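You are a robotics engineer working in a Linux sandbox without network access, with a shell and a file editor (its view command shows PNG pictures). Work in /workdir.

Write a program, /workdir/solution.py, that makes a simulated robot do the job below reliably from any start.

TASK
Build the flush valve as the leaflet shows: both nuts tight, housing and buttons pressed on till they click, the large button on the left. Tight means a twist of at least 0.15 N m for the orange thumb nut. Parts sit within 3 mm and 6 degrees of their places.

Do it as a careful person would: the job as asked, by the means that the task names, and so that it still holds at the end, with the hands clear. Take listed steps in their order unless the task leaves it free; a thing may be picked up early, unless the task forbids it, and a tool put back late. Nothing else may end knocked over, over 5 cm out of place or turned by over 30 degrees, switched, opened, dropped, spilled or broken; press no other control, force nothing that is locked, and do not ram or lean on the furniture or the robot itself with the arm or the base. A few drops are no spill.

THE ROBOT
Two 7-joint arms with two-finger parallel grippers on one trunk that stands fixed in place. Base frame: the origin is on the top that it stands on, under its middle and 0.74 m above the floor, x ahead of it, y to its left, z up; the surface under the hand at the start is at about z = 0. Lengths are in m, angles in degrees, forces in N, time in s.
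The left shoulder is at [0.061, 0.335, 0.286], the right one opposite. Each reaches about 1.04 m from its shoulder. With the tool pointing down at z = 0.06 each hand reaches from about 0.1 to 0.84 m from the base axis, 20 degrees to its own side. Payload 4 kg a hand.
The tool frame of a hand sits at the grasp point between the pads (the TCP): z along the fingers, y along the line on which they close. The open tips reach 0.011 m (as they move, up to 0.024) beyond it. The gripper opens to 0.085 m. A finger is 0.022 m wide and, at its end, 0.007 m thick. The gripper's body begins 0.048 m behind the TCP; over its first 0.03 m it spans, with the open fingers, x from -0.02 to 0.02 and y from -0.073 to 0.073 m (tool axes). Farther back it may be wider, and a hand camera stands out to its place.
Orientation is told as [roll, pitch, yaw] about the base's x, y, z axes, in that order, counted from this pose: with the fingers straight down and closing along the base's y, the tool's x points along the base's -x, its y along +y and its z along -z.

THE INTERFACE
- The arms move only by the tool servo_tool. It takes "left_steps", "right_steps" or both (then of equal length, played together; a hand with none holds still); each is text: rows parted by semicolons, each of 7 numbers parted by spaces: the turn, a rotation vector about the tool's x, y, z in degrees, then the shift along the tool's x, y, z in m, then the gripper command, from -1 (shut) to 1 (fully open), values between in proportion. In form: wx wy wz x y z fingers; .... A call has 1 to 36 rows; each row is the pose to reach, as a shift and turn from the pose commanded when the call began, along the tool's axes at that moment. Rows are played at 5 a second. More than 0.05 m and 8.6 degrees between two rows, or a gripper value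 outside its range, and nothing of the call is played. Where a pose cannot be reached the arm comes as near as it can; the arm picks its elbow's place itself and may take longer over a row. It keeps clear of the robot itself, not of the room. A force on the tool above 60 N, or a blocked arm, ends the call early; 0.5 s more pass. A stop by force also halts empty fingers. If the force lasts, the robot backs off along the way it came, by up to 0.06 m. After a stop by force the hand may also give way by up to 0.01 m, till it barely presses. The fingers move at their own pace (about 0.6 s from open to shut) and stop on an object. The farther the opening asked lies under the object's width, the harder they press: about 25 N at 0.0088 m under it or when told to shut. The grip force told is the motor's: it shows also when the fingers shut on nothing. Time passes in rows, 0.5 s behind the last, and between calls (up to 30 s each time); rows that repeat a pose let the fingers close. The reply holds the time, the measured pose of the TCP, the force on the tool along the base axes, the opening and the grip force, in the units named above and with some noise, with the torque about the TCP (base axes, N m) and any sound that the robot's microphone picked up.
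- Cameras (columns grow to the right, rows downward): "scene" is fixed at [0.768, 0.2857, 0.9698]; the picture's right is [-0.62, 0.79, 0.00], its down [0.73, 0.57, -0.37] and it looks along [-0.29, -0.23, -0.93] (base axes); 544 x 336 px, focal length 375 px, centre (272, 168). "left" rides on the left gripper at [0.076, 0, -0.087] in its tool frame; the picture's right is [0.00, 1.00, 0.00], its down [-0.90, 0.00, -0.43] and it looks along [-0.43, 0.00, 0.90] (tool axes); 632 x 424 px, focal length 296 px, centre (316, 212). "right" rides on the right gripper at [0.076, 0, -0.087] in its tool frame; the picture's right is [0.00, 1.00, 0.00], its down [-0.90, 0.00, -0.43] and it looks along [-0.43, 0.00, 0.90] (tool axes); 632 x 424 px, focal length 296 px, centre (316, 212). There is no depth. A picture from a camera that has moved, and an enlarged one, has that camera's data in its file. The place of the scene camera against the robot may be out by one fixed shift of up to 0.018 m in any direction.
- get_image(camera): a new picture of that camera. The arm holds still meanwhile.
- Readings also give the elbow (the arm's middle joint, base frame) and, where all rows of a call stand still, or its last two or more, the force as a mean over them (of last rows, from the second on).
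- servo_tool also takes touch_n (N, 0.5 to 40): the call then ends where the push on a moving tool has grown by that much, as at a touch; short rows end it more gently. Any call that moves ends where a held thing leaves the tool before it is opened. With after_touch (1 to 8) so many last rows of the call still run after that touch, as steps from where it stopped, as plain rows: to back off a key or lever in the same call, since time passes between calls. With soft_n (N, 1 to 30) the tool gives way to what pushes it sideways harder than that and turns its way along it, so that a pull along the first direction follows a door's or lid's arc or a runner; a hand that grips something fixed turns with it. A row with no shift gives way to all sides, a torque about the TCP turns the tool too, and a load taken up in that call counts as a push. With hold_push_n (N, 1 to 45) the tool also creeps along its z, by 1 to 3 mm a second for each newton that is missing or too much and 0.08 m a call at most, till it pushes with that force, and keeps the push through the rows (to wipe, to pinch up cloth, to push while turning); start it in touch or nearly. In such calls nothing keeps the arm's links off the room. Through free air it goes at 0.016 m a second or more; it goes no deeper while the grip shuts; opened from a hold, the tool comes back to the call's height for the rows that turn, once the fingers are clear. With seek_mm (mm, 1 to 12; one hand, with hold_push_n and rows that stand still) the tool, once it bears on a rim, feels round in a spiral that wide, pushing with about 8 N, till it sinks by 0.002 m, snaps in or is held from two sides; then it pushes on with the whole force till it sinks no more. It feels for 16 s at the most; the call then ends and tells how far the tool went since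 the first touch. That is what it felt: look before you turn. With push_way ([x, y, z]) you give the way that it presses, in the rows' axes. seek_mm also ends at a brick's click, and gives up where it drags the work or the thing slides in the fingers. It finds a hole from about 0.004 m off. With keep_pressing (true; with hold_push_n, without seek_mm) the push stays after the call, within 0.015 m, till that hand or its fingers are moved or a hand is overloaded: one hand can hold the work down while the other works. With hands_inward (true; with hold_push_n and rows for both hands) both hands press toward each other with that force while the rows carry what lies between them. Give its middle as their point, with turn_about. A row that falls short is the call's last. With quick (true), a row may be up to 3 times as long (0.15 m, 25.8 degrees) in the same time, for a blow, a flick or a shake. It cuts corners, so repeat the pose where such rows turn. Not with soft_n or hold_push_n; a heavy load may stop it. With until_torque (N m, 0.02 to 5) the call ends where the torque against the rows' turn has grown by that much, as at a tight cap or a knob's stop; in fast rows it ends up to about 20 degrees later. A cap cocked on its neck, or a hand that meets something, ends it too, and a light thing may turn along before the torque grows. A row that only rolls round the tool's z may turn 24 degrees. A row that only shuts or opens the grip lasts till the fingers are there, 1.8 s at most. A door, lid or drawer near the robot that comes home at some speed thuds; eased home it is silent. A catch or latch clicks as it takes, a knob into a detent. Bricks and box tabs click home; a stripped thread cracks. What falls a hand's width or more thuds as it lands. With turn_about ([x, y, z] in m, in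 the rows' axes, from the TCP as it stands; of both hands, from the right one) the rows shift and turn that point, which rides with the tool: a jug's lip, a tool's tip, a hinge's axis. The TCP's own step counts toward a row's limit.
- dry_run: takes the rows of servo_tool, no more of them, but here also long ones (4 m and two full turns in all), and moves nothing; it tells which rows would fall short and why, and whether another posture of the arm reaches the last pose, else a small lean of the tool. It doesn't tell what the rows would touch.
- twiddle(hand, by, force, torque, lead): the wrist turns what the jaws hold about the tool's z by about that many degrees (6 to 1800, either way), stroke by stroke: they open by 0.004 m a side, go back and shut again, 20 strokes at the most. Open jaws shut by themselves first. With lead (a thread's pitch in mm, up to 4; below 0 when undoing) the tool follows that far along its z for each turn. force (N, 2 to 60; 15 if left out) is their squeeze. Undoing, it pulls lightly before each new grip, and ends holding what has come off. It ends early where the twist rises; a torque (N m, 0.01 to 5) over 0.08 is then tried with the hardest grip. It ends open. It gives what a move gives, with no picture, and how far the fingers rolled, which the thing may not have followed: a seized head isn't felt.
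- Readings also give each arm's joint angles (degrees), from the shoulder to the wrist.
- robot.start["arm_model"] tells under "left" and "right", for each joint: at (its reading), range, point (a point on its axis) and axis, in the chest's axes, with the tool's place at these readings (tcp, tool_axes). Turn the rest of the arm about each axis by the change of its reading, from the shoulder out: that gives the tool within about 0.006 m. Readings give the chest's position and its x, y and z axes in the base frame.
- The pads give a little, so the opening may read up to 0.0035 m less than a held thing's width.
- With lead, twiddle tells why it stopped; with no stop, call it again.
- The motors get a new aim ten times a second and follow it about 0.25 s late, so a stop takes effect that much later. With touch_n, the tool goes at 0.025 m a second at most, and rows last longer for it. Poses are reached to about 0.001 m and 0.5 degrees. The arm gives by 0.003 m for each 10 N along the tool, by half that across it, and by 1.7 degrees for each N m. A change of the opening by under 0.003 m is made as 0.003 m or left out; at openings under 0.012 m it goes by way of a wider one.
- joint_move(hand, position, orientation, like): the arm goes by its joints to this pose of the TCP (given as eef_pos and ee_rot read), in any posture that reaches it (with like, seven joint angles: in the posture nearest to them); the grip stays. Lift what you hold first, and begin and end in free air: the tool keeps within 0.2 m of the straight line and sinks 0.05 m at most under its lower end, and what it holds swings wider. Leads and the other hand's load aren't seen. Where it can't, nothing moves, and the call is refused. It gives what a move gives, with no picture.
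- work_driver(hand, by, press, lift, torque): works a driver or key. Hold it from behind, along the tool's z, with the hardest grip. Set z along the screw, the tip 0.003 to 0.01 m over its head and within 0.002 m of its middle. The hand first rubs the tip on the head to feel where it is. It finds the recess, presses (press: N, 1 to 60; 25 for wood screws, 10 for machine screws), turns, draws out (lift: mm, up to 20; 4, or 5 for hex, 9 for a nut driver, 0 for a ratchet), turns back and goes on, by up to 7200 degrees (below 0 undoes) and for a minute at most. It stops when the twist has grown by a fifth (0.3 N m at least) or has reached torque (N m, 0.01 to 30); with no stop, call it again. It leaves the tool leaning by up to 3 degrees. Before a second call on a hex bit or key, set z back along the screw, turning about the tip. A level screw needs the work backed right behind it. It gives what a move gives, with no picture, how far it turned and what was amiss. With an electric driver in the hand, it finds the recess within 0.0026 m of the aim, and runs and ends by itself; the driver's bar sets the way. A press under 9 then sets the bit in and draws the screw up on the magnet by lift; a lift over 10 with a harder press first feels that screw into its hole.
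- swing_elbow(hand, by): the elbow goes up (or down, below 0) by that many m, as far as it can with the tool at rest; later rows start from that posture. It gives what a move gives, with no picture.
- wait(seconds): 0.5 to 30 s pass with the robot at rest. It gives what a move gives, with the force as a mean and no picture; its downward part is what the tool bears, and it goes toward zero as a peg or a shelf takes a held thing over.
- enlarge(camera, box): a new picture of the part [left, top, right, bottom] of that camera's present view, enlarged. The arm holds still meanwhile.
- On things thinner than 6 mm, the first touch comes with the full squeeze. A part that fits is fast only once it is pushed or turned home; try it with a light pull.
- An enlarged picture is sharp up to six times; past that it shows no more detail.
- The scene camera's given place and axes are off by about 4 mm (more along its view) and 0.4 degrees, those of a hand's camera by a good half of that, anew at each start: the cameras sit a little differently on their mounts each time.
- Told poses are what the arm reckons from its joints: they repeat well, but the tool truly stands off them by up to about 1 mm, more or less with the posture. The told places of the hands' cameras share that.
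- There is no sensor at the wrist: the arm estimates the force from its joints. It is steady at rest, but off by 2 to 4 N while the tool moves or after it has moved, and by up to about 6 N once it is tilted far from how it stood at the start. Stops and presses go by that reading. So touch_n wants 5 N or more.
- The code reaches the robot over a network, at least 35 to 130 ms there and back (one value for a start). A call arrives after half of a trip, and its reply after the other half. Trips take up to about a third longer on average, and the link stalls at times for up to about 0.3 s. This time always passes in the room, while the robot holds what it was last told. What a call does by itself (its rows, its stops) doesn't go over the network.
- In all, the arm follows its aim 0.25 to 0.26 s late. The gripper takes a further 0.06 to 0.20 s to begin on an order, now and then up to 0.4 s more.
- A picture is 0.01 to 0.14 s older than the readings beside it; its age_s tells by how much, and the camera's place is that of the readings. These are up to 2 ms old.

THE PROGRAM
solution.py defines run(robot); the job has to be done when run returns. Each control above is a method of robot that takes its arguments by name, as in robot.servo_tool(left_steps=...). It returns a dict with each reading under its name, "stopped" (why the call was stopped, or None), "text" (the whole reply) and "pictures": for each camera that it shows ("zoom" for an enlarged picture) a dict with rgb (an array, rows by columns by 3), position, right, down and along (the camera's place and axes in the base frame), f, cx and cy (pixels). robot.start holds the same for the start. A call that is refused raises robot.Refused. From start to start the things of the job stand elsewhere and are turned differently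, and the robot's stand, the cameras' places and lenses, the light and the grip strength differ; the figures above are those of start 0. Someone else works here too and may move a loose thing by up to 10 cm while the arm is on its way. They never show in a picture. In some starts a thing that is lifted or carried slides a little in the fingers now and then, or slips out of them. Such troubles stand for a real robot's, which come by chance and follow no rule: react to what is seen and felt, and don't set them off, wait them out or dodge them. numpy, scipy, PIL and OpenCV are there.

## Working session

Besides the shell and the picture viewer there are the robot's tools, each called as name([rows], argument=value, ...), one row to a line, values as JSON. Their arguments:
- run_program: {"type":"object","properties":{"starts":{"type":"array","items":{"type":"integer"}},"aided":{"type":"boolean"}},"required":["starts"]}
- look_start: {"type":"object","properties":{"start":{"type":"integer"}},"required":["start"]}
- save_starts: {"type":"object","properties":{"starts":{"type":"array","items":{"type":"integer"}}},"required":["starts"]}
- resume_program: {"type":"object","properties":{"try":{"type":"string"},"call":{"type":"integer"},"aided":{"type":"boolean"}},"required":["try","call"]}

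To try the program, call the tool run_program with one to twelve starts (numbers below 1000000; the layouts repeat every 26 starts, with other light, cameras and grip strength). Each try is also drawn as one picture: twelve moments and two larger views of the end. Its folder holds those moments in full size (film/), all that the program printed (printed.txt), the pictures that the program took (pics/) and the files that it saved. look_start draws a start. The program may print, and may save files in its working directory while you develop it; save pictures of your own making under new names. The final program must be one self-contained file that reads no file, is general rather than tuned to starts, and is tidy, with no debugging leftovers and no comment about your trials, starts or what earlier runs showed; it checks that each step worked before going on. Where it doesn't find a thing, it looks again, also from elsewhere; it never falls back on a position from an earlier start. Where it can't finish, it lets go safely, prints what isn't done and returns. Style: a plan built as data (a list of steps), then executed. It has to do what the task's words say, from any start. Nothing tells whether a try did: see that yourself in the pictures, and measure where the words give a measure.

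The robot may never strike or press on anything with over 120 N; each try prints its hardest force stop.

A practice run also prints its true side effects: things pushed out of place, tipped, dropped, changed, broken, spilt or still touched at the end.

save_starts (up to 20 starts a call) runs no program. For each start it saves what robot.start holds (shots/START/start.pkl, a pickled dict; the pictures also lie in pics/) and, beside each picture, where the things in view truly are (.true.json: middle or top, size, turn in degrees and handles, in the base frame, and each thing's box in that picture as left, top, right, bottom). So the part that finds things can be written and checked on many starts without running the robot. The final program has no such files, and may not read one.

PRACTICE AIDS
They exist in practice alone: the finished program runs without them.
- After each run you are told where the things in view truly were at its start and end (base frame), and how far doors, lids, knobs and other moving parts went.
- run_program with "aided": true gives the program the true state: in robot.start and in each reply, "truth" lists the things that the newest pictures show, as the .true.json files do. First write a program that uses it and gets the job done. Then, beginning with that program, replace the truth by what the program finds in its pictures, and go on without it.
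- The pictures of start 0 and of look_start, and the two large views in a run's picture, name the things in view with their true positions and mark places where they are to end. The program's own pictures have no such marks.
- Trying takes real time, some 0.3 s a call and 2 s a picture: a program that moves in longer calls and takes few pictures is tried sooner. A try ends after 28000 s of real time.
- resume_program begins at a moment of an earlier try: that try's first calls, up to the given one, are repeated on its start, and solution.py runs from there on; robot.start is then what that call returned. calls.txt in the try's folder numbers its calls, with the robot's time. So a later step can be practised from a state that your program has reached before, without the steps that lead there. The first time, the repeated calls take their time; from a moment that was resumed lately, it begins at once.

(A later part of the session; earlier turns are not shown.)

```bash
cd /workdir && sed -n 760,1130p solution.py
```

```text
        self.pose = Pose(1000 * own("eef_pos"), turn)
        self.opening = 1000 * float(own("grip_width"))
        self.elbow, self.joints = 1000 * own("elbow"), own("joint angles")
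        self.clicked |= "snap" in str(reply.get("heard"))

    @property
    def held(self):
        return self.load and Thing(self.load.kind, self.pose @ self.load.pose)

    @property
    def height(self):
        """That of the load's foot over the board."""
        return self.held.pose.p[2] - BOARD

    def path(self, goal, stride=40, turn=7.5):
        """The straight way to the goal, turning the way that keeps the wrist within its range."""
        start, wrist_yaw = self.aim, 180 - self.side * self.joints[6]
        first = wrist_yaw + wrapped(start.yaw - wrist_yaw)
        last = first + wrapped(goal.yaw - first)
        if abs(last - first) > 20:
            last = goal.yaw % 360
        leans = [rotation_vector(pose.R @ rotation(-UP * pose.yaw)) for pose in (start, goal)]
        count = int(np.ceil(max(norm(goal.p - start.p) / stride,
                                (abs(last - first) + norm(leans[1] - leans[0])) / turn, 1)))
        return [Pose(start.p + share * (goal.p - start.p),
                     rotation(leans[0] + share * (leans[1] - leans[0]))
                     @ rotation(UP * (first + share * (last - first))))
                for share in np.arange(1, count + 1) / count]

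    def rows(self, poses):
        fingers, rows = np.clip(2 * self.asked / WIDE_OPEN - 1, -1, 1), []
        for pose in poses:
            shift, turn = self.aim.twist_to(pose).reshape(2, 3) * TOOL_AXES
            rows.append(" ".join(f"{value:.5f}" for value in (*turn, *shift / 1000, fingers)))
        return {f"{self.name}_steps": ";".join(rows)}

    def leeway(self, goal):
        """By about how many millimetres the goal, and the way down to it, lie within the arm's reach."""
        upper, fore, palm = self.limbs
        over = goal.backed(30 + goal.tilt).at_height(CRUISE)
        arm = np.array([goal.backed(palm).p, over.backed(palm).p]) - self.shoulder
        span = np.minimum(norm(arm), upper + fore - 1)
        cosines = [-unit(arm) @ goal.R[:, 2], (span ** 2 + fore ** 2 - upper ** 2) / (2 * span * fore)]
        bend = np.subtract(*np.degrees(np.arccos(np.clip(cosines, -1, 1))))
        return min(upper + fore - norm(arm).max(), 3 * (self.wrist_range - bend.max())) - 20

    def play(self, poses, **options):
        """Runs one call through these poses. Tells whether it ended at a touch."""
        reply = self.robot.servo_tool(**self.rows(poses), **options)
        self.read(reply)
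        goal, stopped = poses[-1], reply["stopped"] or ""
        touched, pushed = "as much as was asked" in stopped, "hold_push_n" in options
        astray = not (touched or pushed) and (stopped or norm(goal.p - self.pose.p) > 12)
        if astray or "seek_mm" in options:
            self.aim = self.pose
        elif touched or pushed:
            self.aim = goal.backed(goal.local(self.pose.p)[2])
        else:
            self.aim = goal.nudged(0.25 * goal.twist_to(self.pose))
        if "left the tool" in stopped or (self.load and self.opening < self.load.kind.width - 6):
            self.load = None
            raise Setback("the part slipped out of the fingers")
        if astray:
            raise (Setback if stopped else ShortFall)(
                f"the {self.name} arm did not get where it was sent: {stopped or 'it fell short'}")
        return touched

    def move(self, goal, stride=40, **options):
        """Goes straight to the goal. Tells whether it ended at a touch."""
        poses = self.path(goal, stride)
        rows = 22 if abs(poses[-1].yaw % 360 - self.aim.yaw % 360) + goal.tilt + self.aim.tilt > 150 else 36
        return any(self.play(poses[k:k + rows], **options) for k in range(0, len(poses), rows))

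    def rest(self):
        """Lets the arm come to a standstill."""
        self.play([self.aim])

    def settle(self, goal):
        """Goes to the goal, and makes up for it if it comes to rest clearly off."""
        for _ in range(3):
            self.move(goal)
            self.rest()
            if norm((self.pose.p - goal.p)[:2]) < 0.5:
                return

    def rise(self, height):
        if self.aim.p[2] < height - 1:
            self.move(self.aim.at_height(height))

    def lift_elbow(self):
        """Left alone, the elbow wanders sideways till it hangs low or a joint is at its end."""
        wrist = self.pose.backed(self.limbs[2]).p
        if abs(unit(np.cross(wrist - self.shoulder, UP)) @ (self.elbow - self.shoulder)) > 70:
            self.read(self.robot.swing_elbow(hand=self.name, by=0.3))

    def travel(self, goal, height=CRUISE):
        """Goes to the goal by way of a height at which nothing is in the way."""
        self.rise(height)
        self.lift_elbow()
        if goal.p[2] < height - 1:
            self.move(goal.at_height(height))
            self.lift_elbow()
        self.move(goal)

    def unwind(self):
        """Turns the shoulder back if it is wound far round. With the upper arm erect, the hand stays put."""
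        self.rise(CRUISE)
        self.lift_elbow()
        if abs(self.joints[[0, 2]]).max() > 80:
            place = upright((360, 335 * self.side, 340), 180)
            with suppress(ShortFall, self.robot.Refused):
                self.travel(place)
            with suppress(self.robot.Refused):
                self.read(self.robot.joint_move(hand=self.name, position=list(place.p / 1000),
                                                orientation=[0, 0, 180], like=[0, 0, 0, 100, 0, 80, 0]))
            self.aim = self.pose

    def withdraw(self):
        """Draws back gently along the fingers."""
        with suppress(ShortFall):   # a push leaves the commanded pose deeper than the hand is
            self.move(self.aim.backed(25 + self.aim.tilt), stride=10)
        self.aim = self.pose

    def grip(self, opening):
        self.asked = opening
        self.rest()

    def lower(self, height, touch):
        """Lowers the load's foot toward this height over the board, till it meets this force."""
        self.move(self.aim.at_height(self.pose.p[2] + height - self.height), 4, touch_n=touch)

    def release(self):
        """Lets go of the load, if any, and rises clear."""
        if self.load or self.asked < self.opening - 3:
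            self.load = None
            self.grip(self.opening + 7)
        if self.aim.p[2] < CRUISE - 1:
            self.withdraw()
            try:
                self.rise(CRUISE)
            except ShortFall:
                self.move(upright(self.pose.p, self.pose.yaw).at_height(CRUISE))

    def twiddle(self, torque, lead):
        """Screws on what lies between the fingers. Tells how far it ran, and whether it is tight."""
        reply = self.robot.twiddle(hand=self.name, by=1800, force=15, torque=torque, lead=lead)
        self.read(reply)
        self.aim, self.asked, self.load = self.pose, self.opening, None
        if "shut on nothing" in reply["text"]:
            raise Setback("the nut is not between the fingers")
        return lead * float(reply.get("fingers rolled", 0)) / 360, "rose to the torque" in reply["text"]

    def park(self):
        place = upright((450, 420 * self.side, 340), 180)
        if norm(self.pose.p - place.p) > 20:
            self.unwind()
            self.travel(place)

    def look(self, points=None):
        """A new view: all that the camera sees, or enlarged to the part around these points."""
        self.rest()
        box = self.box_around(points) if points is not None else None
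        if box:
            picture = self.robot.enlarge(camera=self.name, box=box)["pictures"]["zoom"]
        else:
            picture = self.robot.get_image(camera=self.name)["pictures"][self.name]
        view = View(picture, self.mount, Thing(gripper(self.opening), self.pose), self.held)
        if not box:
            self.optics = view.f, view.centre, view.size, self.pose.inverse() @ view.told
        return view

    def look_from(self, stand, points=None, height=CRUISE):
        """A view from this pose, or from as near it as the arm comes."""
        with suppress(ShortFall):
            self.travel(stand, height)
        return self.look(points)

    def box_around(self, points):
        f, centre, size, place = self.optics
        seen = (self.pose @ place @ self.mount).local(points)
        pixels = np.clip(f * seen[:, :2] / np.maximum(seen[:, 2:], 1) + centre, 0, size)
        low, high = pixels.min(0) - 18, pixels.max(0) + 18
        share = max(*((high - low) / size), 0.3)
        if share > 0.85:
            return None
        corner = np.clip((low + high - share * size) / 2, 0, (1 - share) * size)
        return [int(value) for value in (*corner, *(corner + share * size))]


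def viewpoint(point, yaw, height=CRUISE, ahead=0, aside=0):
    """The hand's pose with its camera over the point, or so far ahead or aside of it."""
    return upright((*point[:2], height), yaw) @ Pose((-LENS[0] - ahead, aside, 0))


def grips(part, bench):
    """The poses in which a hand can hold the part, each with its cost: least if it can be fitted so."""
    kind, tip = part.kind, fingertip(part.kind.width)
    body, fingers = kind.solids[0], gripper(kind.width)
    floor = BOARD if abs(part.bottom - kind.rests) < 1 else part.bottom
    for way_up, x, spin, lean in product((part, part.flipped())[:1 + kind.reversible], kind.handles,
                                         np.arange(0, 360, 180 if kind.period else 7.5),
                                         {sign * lean for lean in LEANS for sign in (1, -1)}):
        held_at = max(kind.tips, 0.3 * body.low + 0.7 * body.high) if lean else kind.tips
        pose = (way_up.pose @ upright((x, 0, held_at), spin) @ pitched(-lean)
                @ Pose((0, kind.aside, tip - 10 * bool(lean))))
        if pose.tilt < 57 and abs(pose.R[2, 1]) < 0.6:
            pose = pose.shifted(z=max(floor + 1.5 - Thing(fingers, pose).bottom, 0))
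            hull = Thing(fingers, pose).hull
            over_board = KIT_BOARD.distance(bench.pose.local(hull)) < 4
            lift = np.max(BOARD + 1.5 - hull[over_board, 2], initial=0)
            if Thing(CAMERA, pose).bottom + lift > BOARD + 8:
                cost = LEANS[abs(lean)] + abs(x) / 5 + 4 * lift + 20 * bool(lean) * abs(pose.R[2, 1])
                yield cost, pose.shifted(z=lift)


def as_gripped(hand, part):
    """The part in the hand's axes, as the pads have centred and squared it."""
    kind = part.kind
    pose = hand.pose.inverse() @ (part.facing(hand.pose.R[:, 2]) if kind.reversible else part).pose
    lean = np.degrees(np.arctan2(pose.R[0, 2], pose.R[2, 2]))
    turn = 180 * bool(kind.period and pose.R[1, 1] < 0)
    return Thing(kind, Pose((pose.p[0], -kind.aside, pose.p[2])) @ pitched(lean) @ upright((0, 0, 0), turn))


def holding(hand, place, yaw):
    """The hand's pose, as near this yaw as the load's shape allows, with the load at this place."""
    yaw, period = yaw + hand.load.pose.yaw, hand.load.kind.period
    yaw += wrapped(place.yaw - yaw, period) if period else 0
    return upright(place.p, yaw) @ hand.load.pose.inverse()


# ---------------------------------------------------------------- the plan

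@dataclass(frozen=True, eq=False)
class Step:
    """One part to fit. Heights are over the board, and those of the part are of its foot."""
    kind: Kind
    action: str         # the method of Job that brings it home
    host: Kind          # what it goes onto
    entry: float        # the height at which it meets that
    home: float         # the height at which it belongs
    x: float = 0        # along the host
    lead_in: float = 8  # how far below the entry it is surely on
    floor: float = 135  # the TCP can go no lower; from there the part slides by itself


# The seat's x runs from left to right for someone who faces the leaflet.
PLAN = [
    Step(SEAL, "slide_on", SEAT, entry=45.3, home=40, floor=69.7),
    Step(TUBE, "slide_on", SEAT, entry=45.3, home=29),
    Step(BLUE_FLOAT, "slide_on", TUBE, entry=178, home=51),
    Step(GUIDE_BRIDGE, "slide_on", SEAT, entry=178, home=88),
    Step(SLEEVE, "slide_on", SEAT, entry=178, home=96, x=-STUD),
    Step(SLEEVE, "slide_on", SEAT, entry=178, home=96, x=STUD),
    Step(GREEN_FLOAT, "slide_on", TUBE, entry=178, home=96),
    Step(TOP_BRIDGE, "slide_on", SEAT, entry=178, home=156),
    Step(NUT, "screw_on", SEAT, entry=178, home=164, x=STUD, lead_in=4),
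    Step(NUT, "screw_on", SEAT, entry=178, home=164, x=-STUD, lead_in=4),
    Step(HOUSING, "press_on", TOP_BRIDGE, entry=180, home=164, lead_in=5),
    Step(LARGE_BUTTON, "press_on", HOUSING, entry=192, home=185, x=LARGE_HOLE, lead_in=3),
    Step(SMALL_BUTTON, "press_on", HOUSING, entry=192, home=185, x=SMALL_HOLE, lead_in=3),
]
TIGHT = 0.28            # N m, with a margin over the 0.15 that is asked
THREAD_PITCH = 1.25
PRESSES = 16, 22, 24, 28    # N, tried in turn till the part clicks
ATTEMPTS = 14           # for each step


# ---------------------------------------------------------------- the job

def without(things, *left_out):
    return [thing for thing in things if thing not in left_out]


class Job:
    def __init__(self, robot):
        self.setbacks = Setback, robot.Refused
        self.left, self.right = self.hands = Hand(robot, "left"), Hand(robot, "right")
        self.seat = self.bench = None
        self.loose = []     # the parts that lie on the board
        self.fitted = {}    # for each finished step, its part
        self.holders = []   # those from which the parts have been taken
        self.bad_grips = []
        self.hand = None        # the one that last went for the part in work
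        self.last_seen = None   # the part in work, where it was last at rest

    @property
    def valve(self):
        return [self.seat, Thing(WEB, self.seat.pose), *self.fitted.values()]

    @property
    def bodies(self):
        return [self.bench, *self.valve, *self.loose]

    @property
    def things(self):
        return self.bodies + self.holders

    def call_on(self, hand):
        """The hand, once the other one is out of its way."""
        without(self.hands, hand)[0].park()
        hand.unwind()
        return hand

    def hand_for(self, point):
        beside = point[1] - self.seat.pose.p[1]
        if abs(beside) < STUD + 20:
            return self.call_on(min(self.hands, key=lambda hand: norm(hand.pose.p - point)))
        return self.call_on(self.left if beside > 0 else self.right)

    def host(self, step):
        return next(thing for thing in self.valve if thing.kind is step.host)

    def place(self, step, height):
        """The pose of the step's part at this height on its way home."""
        host = self.host(step).pose
        spot = host.apply((step.x, 0, BOARD + step.entry - host.p[2]))
        yaw = self.seat.pose.yaw + wrapped(host.yaw - self.seat.pose.yaw, 180)
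        return upright((*spot[:2], BOARD + height), yaw)

    def off_axis(self, part, step):
        return norm((part.pose.p - self.place(step, 0).p)[:2])

    def carrying_height(self, hand):
        """The height of the TCP at which the load passes over everything."""
        hang = max(hand.pose.p[2] - hand.held.bottom, norm(hand.load.pose.p))
        return max(max(thing.hull[:, 2].max() for thing in self.things) + 20 + hang, 235)

    def easiest(self, hands, options, opening, things, yaw=180):
        """The pose of the option that is cheap, roomy and in reach of one of these hands.

        An option is a cost, a pose of the hand, and any poses that must be taken after that one.
        """
        points = np.vstack([thing.hull for thing in things])

        def leeway(pose):
            return max(hand.leeway(pose) for hand in hands)

        def cost(pose):
            room, wrist = gaps(pose, opening, points), pose.backed(250).p - self.seat.pose.p
            crowding = (np.maximum(14 - room, 0) ** 3).sum() ** (1 / 3) + 8 * max(1 - room.min(), 0)
            off_board = max(-wrist[0] - 130, 0) + max(abs(wrist[1]) - 400, 0)
            return (crowding + off_board / 4 + pose.tilt / 20 + max(30 - leeway(pose), 0) / 3
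                    + abs(pose.yaw % 360 - yaw) / 100 + max(abs(pose.yaw % 360 - 180) - 122, 0))

        def is_feasible(pose):
            way_down = (pose.backed(35 + pose.tilt / 2).shifted(z=rise) for rise in range(0, 200, 25))
            return leeway(pose) > 0 and all(gaps(over, opening, points).min() > 1 for over in way_down)

        for _, *poses in sorted(options, key=lambda option: option[0] + sum(map(cost, option[1:]))):
            if all(map(is_feasible, poses)):
                return poses[0]
        raise Setback("no way of holding the part is in reach")

    # ------------------------------------------------------------ looking round

    def survey(self, hand):
        """Finds the seat and the parts on this hand's side, and sets its camera right by them."""
        self.call_on(hand).asked = WIDE_OPEN
        for x, y in ((560, 100), (560, -100), (560, 300), (680, 100), (450, 100)):
            views = [hand.look_from(viewpoint((x, y * hand.side), 180, 350))]
            if seats := Overview(views, (x - 90, (y - 100) * hand.side)).standing(SEAT):
                break
        else:
            raise Defeat("the valve seat was not found")
        self.seat = seat = Thing(SEAT, upright(seats[0].pose.p, seats[0].pose.yaw % 180))
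        self.bench = Thing(BENCH, seat.pose.at_height(0))
        for yaw, ahead in ((90, 0), (180, 100), (270, 0))[::hand.side]:
            views.append(hand.look_from(viewpoint(seat.pose.p, yaw, 285, ahead), seat.hull))
        hand.mount = calibrate([seat], views, rough_mount(seat, views))
        for x, y, yaw in ((0, 200, 180 + 90 * hand.side), (70, 290, 180), (70, 150, 180)):
```

```bash
cd /workdir && sed -n 1130,1500p solution.py
```

```text
        for x, y, yaw in ((0, 200, 180 + 90 * hand.side), (70, 290, 180), (70, 150, 180)):
            views.append(hand.look_from(viewpoint(seat.pose.p + (x, y * hand.side, 0), yaw)))
        overview = Overview(views[-3:], seat.pose.p + (0, 190 * hand.side, 0))
        board = overview.tops([self.bench])[BOARD]
        parts, known = [], [thing.kind for thing in self.loose]
        for kind in sorted((step.kind for step in PLAN), key=lambda kind: -kind.radius):
            if kind in known:
                known.remove(kind)
            else:
                parts += [part for part in overview.standing(kind, board, self.things + parts)
                          if (part.middle - seat.middle)[1] * hand.side > 0][:1]
        hand.mount = calibrate([seat, *parts], views, hand.mount)
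        self.loose += parts

    def close_views(self, hand, guesses):
        """Three enlarged views of the guesses, from where the first of them is least hidden."""
        first, views = guesses[0], []

        def hidden(yaw):
            eye = viewpoint(first.middle, yaw, CRUISE, 110).apply(LENS)
            return np.any([thing.hides(first.hull, eye) for thing in self.bodies], axis=0).mean()

        hand.asked = WIDE_OPEN
        yaw = min(range(75, 211, 15), key=lambda yaw: hidden(yaw) + hidden(yaw + 75) + abs(yaw - 142) / 500)
        stands = [(yaw, 110), (yaw + 37.5, 20), (yaw + 75, 110)]
        for yaw, ahead in stands[::1 if hand.aim.yaw % 360 < yaw + 37.5 else -1]:
            views.append(hand.look_from(viewpoint(first.middle, yaw, CRUISE, ahead),
                                        np.vstack([guess.hull for guess in guesses])))
        return views

    def best_fit(self, guesses, views):
        """The possible fit near any of the guesses that the views bear out best, or None."""
        first, others, scores = guesses[0], self.bodies, {}
        plain = refine(search(first, views, (3, 3, 4, 0, 0, 0), others), views,
                       (2, 2, 3, 1, 1, 2 * bool(first.kind.period)), others)
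        for fit in (plain, *(polish(guess, views, others) for guess in guesses)):
            if (is_apart(fit, [self.bench, *self.valve], 0.06) and is_apart(fit, self.loose, 0.45)
                    and np.mean([view.shows(fit.hull) for view in views]) > 0.6
                    and len(edges_of(fit, views, others)) > 1 and has_hue(fit, views, others)):
                likeliest = fit is plain and abs(wrapped(fit.pose.tilt, 90)) < 4
                scores[fit] = support(fit, views, others) + 0.08 * likeliest
        return max((fit for fit in scores if scores[fit] > 0.55), key=scores.get, default=None)

    def examine(self, guess, views=None):
        """The part as it lies in any way near this guess, or None."""
        views = views or self.close_views(self.hand_for(guess.middle), [guess])
        strays = Overview(views, guess.middle, self.things, 120).strays(guess.kind, self.things, 30)
        twins = [stray.flipped() for stray in strays[:1] if not guess.kind.symmetric]
        return self.best_fit([*strays[:4], *twins, guess], views)

    def inspect(self, hand, step):
        """The step's part as it is seen at its place, on the way there or close by, or None."""
        guesses = [Thing(step.kind, self.place(step, height))
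                   for height in np.arange(step.home, step.entry + 8, 13)]
        views = self.close_views(hand, guesses)
        return self.best_fit(guesses, views) or self.examine(guesses[0], views)

    def hunt(self, kind, near):
        """Looks for a part that is not where it was: first near that place, then all round."""
        places, tried = self.seat.pose.apply(list(product((-240, 0, 240), (-100, 70), [0]))), []
        for place in (near, *sorted(places, key=lambda place: norm(place - near))):
            hand = self.hand_for(place)
            hand.asked = WIDE_OPEN
            views = [hand.look_from(viewpoint(place, yaw, 290, ahead))
                     for yaw, ahead in ((120, 100), (180, 20), (240, 100))]
            overview = Overview(views, place, self.things)
            for bases in [self.bench], self.valve + self.holders:
                fresh = (guess for guess in overview.strays(kind, bases, 45)
                         if all(norm(guess.middle - point) > 35 for point in tried))
                for guess in islice(fresh, 3):
                    if part := self.examine(guess):
                        return part
                    tried.append(guess.middle)
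        raise Defeat(f"the {kind.name} was not found")

    def move_valve(self, pose):
        change = pose @ self.seat.pose.inverse()
        for thing in self.valve:
            thing.pose = change @ thing.pose

    def follow_seat(self, views):
        """Updates the valve's place from these views. Tells how well they show it: 0 if they do not."""
        others = without(self.things, self.seat)
        seat = locate(self.seat, views, others, span=4)
        if (score := support(seat, views, others)) < 0.5:
            return 0
        self.move_valve(seat.pose)
        return score

    def regain_seat(self, hand, height=CRUISE):
        """Finds the valve again, in case it has been moved."""
        was, scores = self.seat.pose, {}
        for aside in (-80, 80)[::hand.side]:
            views = [hand.look_from(viewpoint(was.p, 180, height + 20, 60, aside), height=height)]
            guesses = Overview(views, was.p).guesses(SEAT, {BOARD: True}, count=3)
            for pose in (was, *(guess.pose for guess in guesses)):
                self.move_valve(upright(pose.p, was.yaw + wrapped(pose.yaw - was.yaw, 180)))
                score = self.follow_seat(views)
                scores[self.seat.pose] = score
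            self.move_valve(max(scores, key=scores.get))
            if any(scores.values()):
                return
        raise Setback("the valve was not found")

    def regard_load(self, hand, view):
        """Updates how the part sits in the fingers: as it did, or where it has slid."""
        held, others, view.load = hand.held, self.valve, None
        slack = 0.5, 0.5, 0.5, bool(held.kind.aside), 0.3, 0.5 * bool(held.kind.period)
        sunk = search(held, [view], (0, 0, 14, 0, 0, 0), others, hand.pose)
        askew = search(held, [view], (8, 0, 14, 0, 25, 0), others, hand.pose)
        fits = [refine(guess, [view], slack, others, hand.pose)
                for guess in (sunk if norm(sunk.middle - held.middle) > 2 else held, askew)]
        scores = [support(fit, [view], others) - doubt for fit, doubt in zip(fits, (0, 0.2))]
        if max(scores) < 0.33:
            raise Setback(f"the {held.kind.name} does not show between the fingers")
        view.load = fits[np.argmax(scores)]
        hand.load = Thing(held.kind, hand.pose.inverse() @ view.load.pose)

    # ------------------------------------------------------------ taking and leaving a part

    def choose_grip(self, part, opening):
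        """The best grip; those like one that has failed are avoided."""
        options = [(cost + 8 * sum(norm(pose.twist_to(bad)) < 25 for bad in self.bad_grips), pose)
                   for cost, pose in grips(part, self.bench)]
        return self.easiest(self.hands, options, opening, self.things)

    def take_hold(self, part):
        """Grips the part with the hand that reaches it best, looking again at each stage of the way."""
        kind, others, views = part.kind, self.things, []

        def look_again(*spans, enough=0.4):
            views.append(hand.look(part.hull))
            for span in spans:
                seen = locate(part, views[-1:], others, span)
                if norm(seen.middle - part.middle) < span - 1 and is_there(seen, views[-1:], others, enough):
                    part.pose = locate(seen, views, others, 0).pose
                    return
                del views[:-1]
            raise Setback(f"the {kind.name} is not where it was")

        opening = kind.width + (9 if kind.aside else 16)
        chosen = self.choose_grip(part, opening)
        grip = part.pose.inverse() @ chosen
        clear = chosen.local(part.hull)[:, 2].max() + fingertip(opening) + 25
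        self.hand = hand = self.call_on(max(self.hands, key=lambda hand: hand.leeway(chosen)))
        hand.asked = opening
        if hand.leeway(stand := viewpoint(part.middle, chosen.yaw)) > -20:
            with suppress(ShortFall):
                hand.travel(stand)
            look_again(8)
        self.bad_grips.append(chosen)
        hand.travel((part.pose @ grip).backed(clear))
        look_again(3.5, 8)
        hand.move((part.pose @ grip).backed(clear - 15))
        if hand.move(part.pose @ grip, 8, touch_n=10) and hand.move(part.pose @ grip, 4, touch_n=8):
            raise Setback(f"the fingers met something at the {kind.name}")
        look_again(3.5, 8, enough=0.35)
        hand.grip(0)
        if abs(hand.opening - kind.width) > 3.5:
            raise Setback(f"the fingers did not close on the {kind.name}")
        self.bad_grips.pop()
        hand.load = as_gripped(hand, part)
        return hand

    def lay_down(self, hand):
        """Puts the load on a free spot of the board, as near to upright as the hand can turn it."""
        lean = np.degrees(np.arctan2(*hand.load.pose.R[::2, 2]))
        quarters = np.sign(lean) * round((abs(lean) - 20) / 90)
        taken = cKDTree(np.vstack([thing.hull for thing in self.things])[:, :2])
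        options = []
        for x, y, yaw in product(range(-90, 121, 30), range(0, 301, 25), (90, 270)):
            pose = upright((0, 0, 0), yaw) @ pitched(90 * quarters - lean)
            part = Thing(hand.load.kind, pose @ hand.load.pose)
            shift = self.seat.pose.p + (x, y * hand.side, 0) - (*part.middle[:2], part.bottom)
            hull = part.hull + shift
            gap = min(taken.query(hull[:, :2])[0].min(), -KIT_BOARD.distance(self.seat.pose.local(hull)).max())
            if gap > 3 and is_apart(Thing(part.kind, part.pose.shifted(*shift)), self.things, 0.01):
                goal = pose.shifted(*shift)
                next_lean = 90 * quarters - (90 - HALF_WAY) * np.sign(quarters)
                options.append((-min(gap, 40) / 2, goal, goal @ pitched(lean - next_lean)))
        goal = self.easiest([hand], options, hand.opening + 18, self.things)
        if hand.aim.p[2] < (height := self.carrying_height(hand)):
            hand.withdraw()
        hand.travel(goal.shifted(z=20), height)
        for _ in range(3):
            if hand.held.bottom > BOARD + 1.5:
                hand.move(goal.shifted(z=-3), 4, touch_n=6)
        self.last_seen = hand.held

    # ------------------------------------------------------------ fitting a part

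    def lowest(self, hand, step):
        """The height down to which the hand can follow its load."""
        return step.floor + hand.load.pose.p[2]

    def line_up(self, hand, step):
        """Brings the load just over what it goes onto."""
        host, height = self.host(step), self.carrying_height(hand)
        for _ in range(3):
            end = self.place(step, max(step.home, self.lowest(hand, step)))
            yaw = self.easiest([hand], [(0, holding(hand, end, yaw)) for yaw in YAWS], step.kind.width + 8,
                               self.valve, hand.pose.yaw % 360).yaw
            hand.travel(viewpoint(end.p, yaw, height, aside=60 * (step.kind.radius > 50)), height)
            views = [hand.look(np.vstack([self.seat.hull, host.hull]))]
            if self.follow_seat(views):
                break
            self.regain_seat(hand, height)
        else:
            raise Setback("the valve does not show clearly")
        hand.travel(holding(hand, self.place(step, step.entry + 18), yaw), height)
        mouth = self.place(step, step.entry).apply(circle((0, 0, 0), 40)[:, :3])
        views.append(hand.look(np.vstack([hand.held.hull, mouth])))
        self.regard_load(hand, views[-1])
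        if hand.load.pose.tilt > 8 or self.lowest(hand, step) > step.entry + 1:
            raise Setback(f"the {step.kind.name} has slid too far in the fingers")
        views[0].load = Thing(step.kind, views[0].hand.pose @ hand.load.pose)
        if host is self.seat:
            self.follow_seat(views)
        else:
            host.pose = locate(host, views, without(self.valve, host), 2).pose
        hand.settle(holding(hand, self.place(step, step.entry + 3), yaw))

    def ease_down(self, hand, step, height, reach):
        """Lowers the load toward this height, feeling round if it catches. Tells whether it got there."""
        lowest = self.lowest(hand, step)
        enough = max(height, lowest + 1) + 1.5
        for touch in (7, 8):
            if hand.height > enough:
                hand.lower(max(height - 4, lowest), touch)
        if hand.height > enough:
            hand.play([hand.aim] * 2, hold_push_n=9, seek_mm=reach)
        return hand.height < enough

    def enter(self, hand, step):
        """Starts the load onto its host."""
        for reach in (3, 4, 5):
            if reach > 3 or not self.is_on_host(hand.held, step):
                self.line_up(hand, step)
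            if self.ease_down(hand, step, step.entry - step.lead_in, reach):
                return
        raise Setback(f"the {step.kind.name} does not go on")

    def slide_on(self, hand, step):
        """Lowers the part till it rests, or as far as the hand can follow it."""
        if not any(self.ease_down(hand, step, step.home, reach) for reach in (2, 2, 3)):
            raise Setback(f"the {step.kind.name} sticks on its way down")

    def screw_on(self, hand, step):
        hand.lower(step.home, 6)
        height, hang = hand.height, hand.pose.p[2] - hand.height - BOARD
        for _ in range(6):
            run_down, tight = hand.twiddle(TIGHT, THREAD_PITCH)
            if tight:
                return
            height = max(height - run_down, step.home)
            hand.move(upright(self.place(step, height + hang).p, hand.pose.yaw))
        raise Setback("the nut does not come tight")

    def press_on(self, hand, step):
        for force in PRESSES:
            hand.play([hand.aim] * 2, hold_push_n=force)
            if self.left.clicked or self.right.clicked:
                return
        if step.kind.one_way:
            hand.load = hand.load.flipped()
        raise Setback(f"the {step.kind.name} does not click")

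    # ------------------------------------------------------------ running the plan

    def next_part(self, step, near):
        """The part for this step: a loose one, or the one that was last had near this point."""
        if near is None:
            parts = [thing for thing in self.loose if thing.kind is step.kind]
            if parts:
                return min(parts, key=lambda thing: norm(thing.pose.p - self.seat.pose.p))
            near = self.seat.pose.p
        part = None
        if norm((near - self.place(step, 0).p)[:2]) < 90:
            hand = self.hand_for(near)
            with suppress(Setback):
                self.regain_seat(hand)
            part = self.inspect(hand, step)
        if not part and self.last_seen and norm((near - self.last_seen.middle)[:2]) < 70:
            part = self.examine(self.last_seen)
        part = part or self.hunt(step.kind, near)
        if step.kind.one_way and self.last_seen:
            part = part.facing(self.last_seen.pose.R[:, 2])
        return steadied(part)

    def is_home(self, part, step):
        miss = self.place(step, step.home).twist_to(part.pose)
        turned = wrapped(miss[5], step.kind.period) if step.kind.period else 0
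        return norm(miss[:2]) < 2.8 and -4 < miss[2] < 2 and part.pose.tilt < 5 and abs(turned) < 5

    def fit(self, part, step):
        """Takes the part and brings it home. Returns it as it is seen there."""
        if part in self.loose:
            self.loose.remove(part)
            if part.kind.holder:
                self.holders.append(Thing(Kind("holder", (part.kind.holder,)), part.pose.at_height(BOARD)))
        self.last_seen = part
        hand = self.take_hold(part)
        if not self.is_on_host(hand.held, step):
            hand.withdraw()
            self.regard_load(hand, hand.look(hand.held.hull))
        if hand.load.pose.tilt > 8:
            raise Setback(f"the {step.kind.name} has to be stood up first")
        self.enter(hand, step)
        getattr(self, step.action)(hand, step)
        hand.release()
        part = self.inspect(hand, step)
        if not part and step.action != "slide_on":
            return Thing(step.kind, self.place(step, step.home))    # its click or twist has told
        if not (part and self.is_home(part, step)):
            raise Setback(f"the {step.kind.name} does not sit at its place")
        return part

    def is_on_host(self, part, step):
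        return self.off_axis(part, step) < 4 and part.pose.tilt < 6 and part.bottom < BOARD + step.entry - 2

    def free(self, hand, step):
        """Frees the hand after a setback. Tells where it last had the part."""
        if hand.load and not self.is_on_host(hand.held, step):
            self.lay_down(hand)
        near = hand.pose.p
        hand.release()
        return near

    def carry_out(self, step):
        self.hand = self.last_seen = None
        self.left.clicked = self.right.clicked = False
        for _ in range(ATTEMPTS):
            try:
                near = self.free(self.hand, step) if self.hand else None
                part = self.next_part(step, near)
                if step.action != "slide_on" or not self.is_home(part, step):
                    part = self.fit(part, step)
                self.fitted[step] = Thing(step.kind, upright((*part.middle[:2], BOARD + step.home),
                                                             part.pose.yaw * bool(step.kind.period)))
                return
            except self.setbacks as setback:
                print(f"Trying again: {setback}.")
        if self.hand:
            self.free(self.hand, step)
        raise Defeat(f"the {step.kind.name} could not be fitted")


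def run(robot):
    job = Job(robot)
    try:
        job.survey(job.left)
        job.survey(job.right)
        for step in PLAN:
            job.carry_out(step)
        print("The valve is built.")
    except (Defeat, *job.setbacks) as trouble:
        missing = [step.kind.name for step in PLAN if step not in job.fitted]
        print(f"Stopped: {trouble}. Not fitted: {', '.join(missing)}.")
    for hand in job.hands:
        with suppress(*job.setbacks):
            hand.release()
            hand.park()
```

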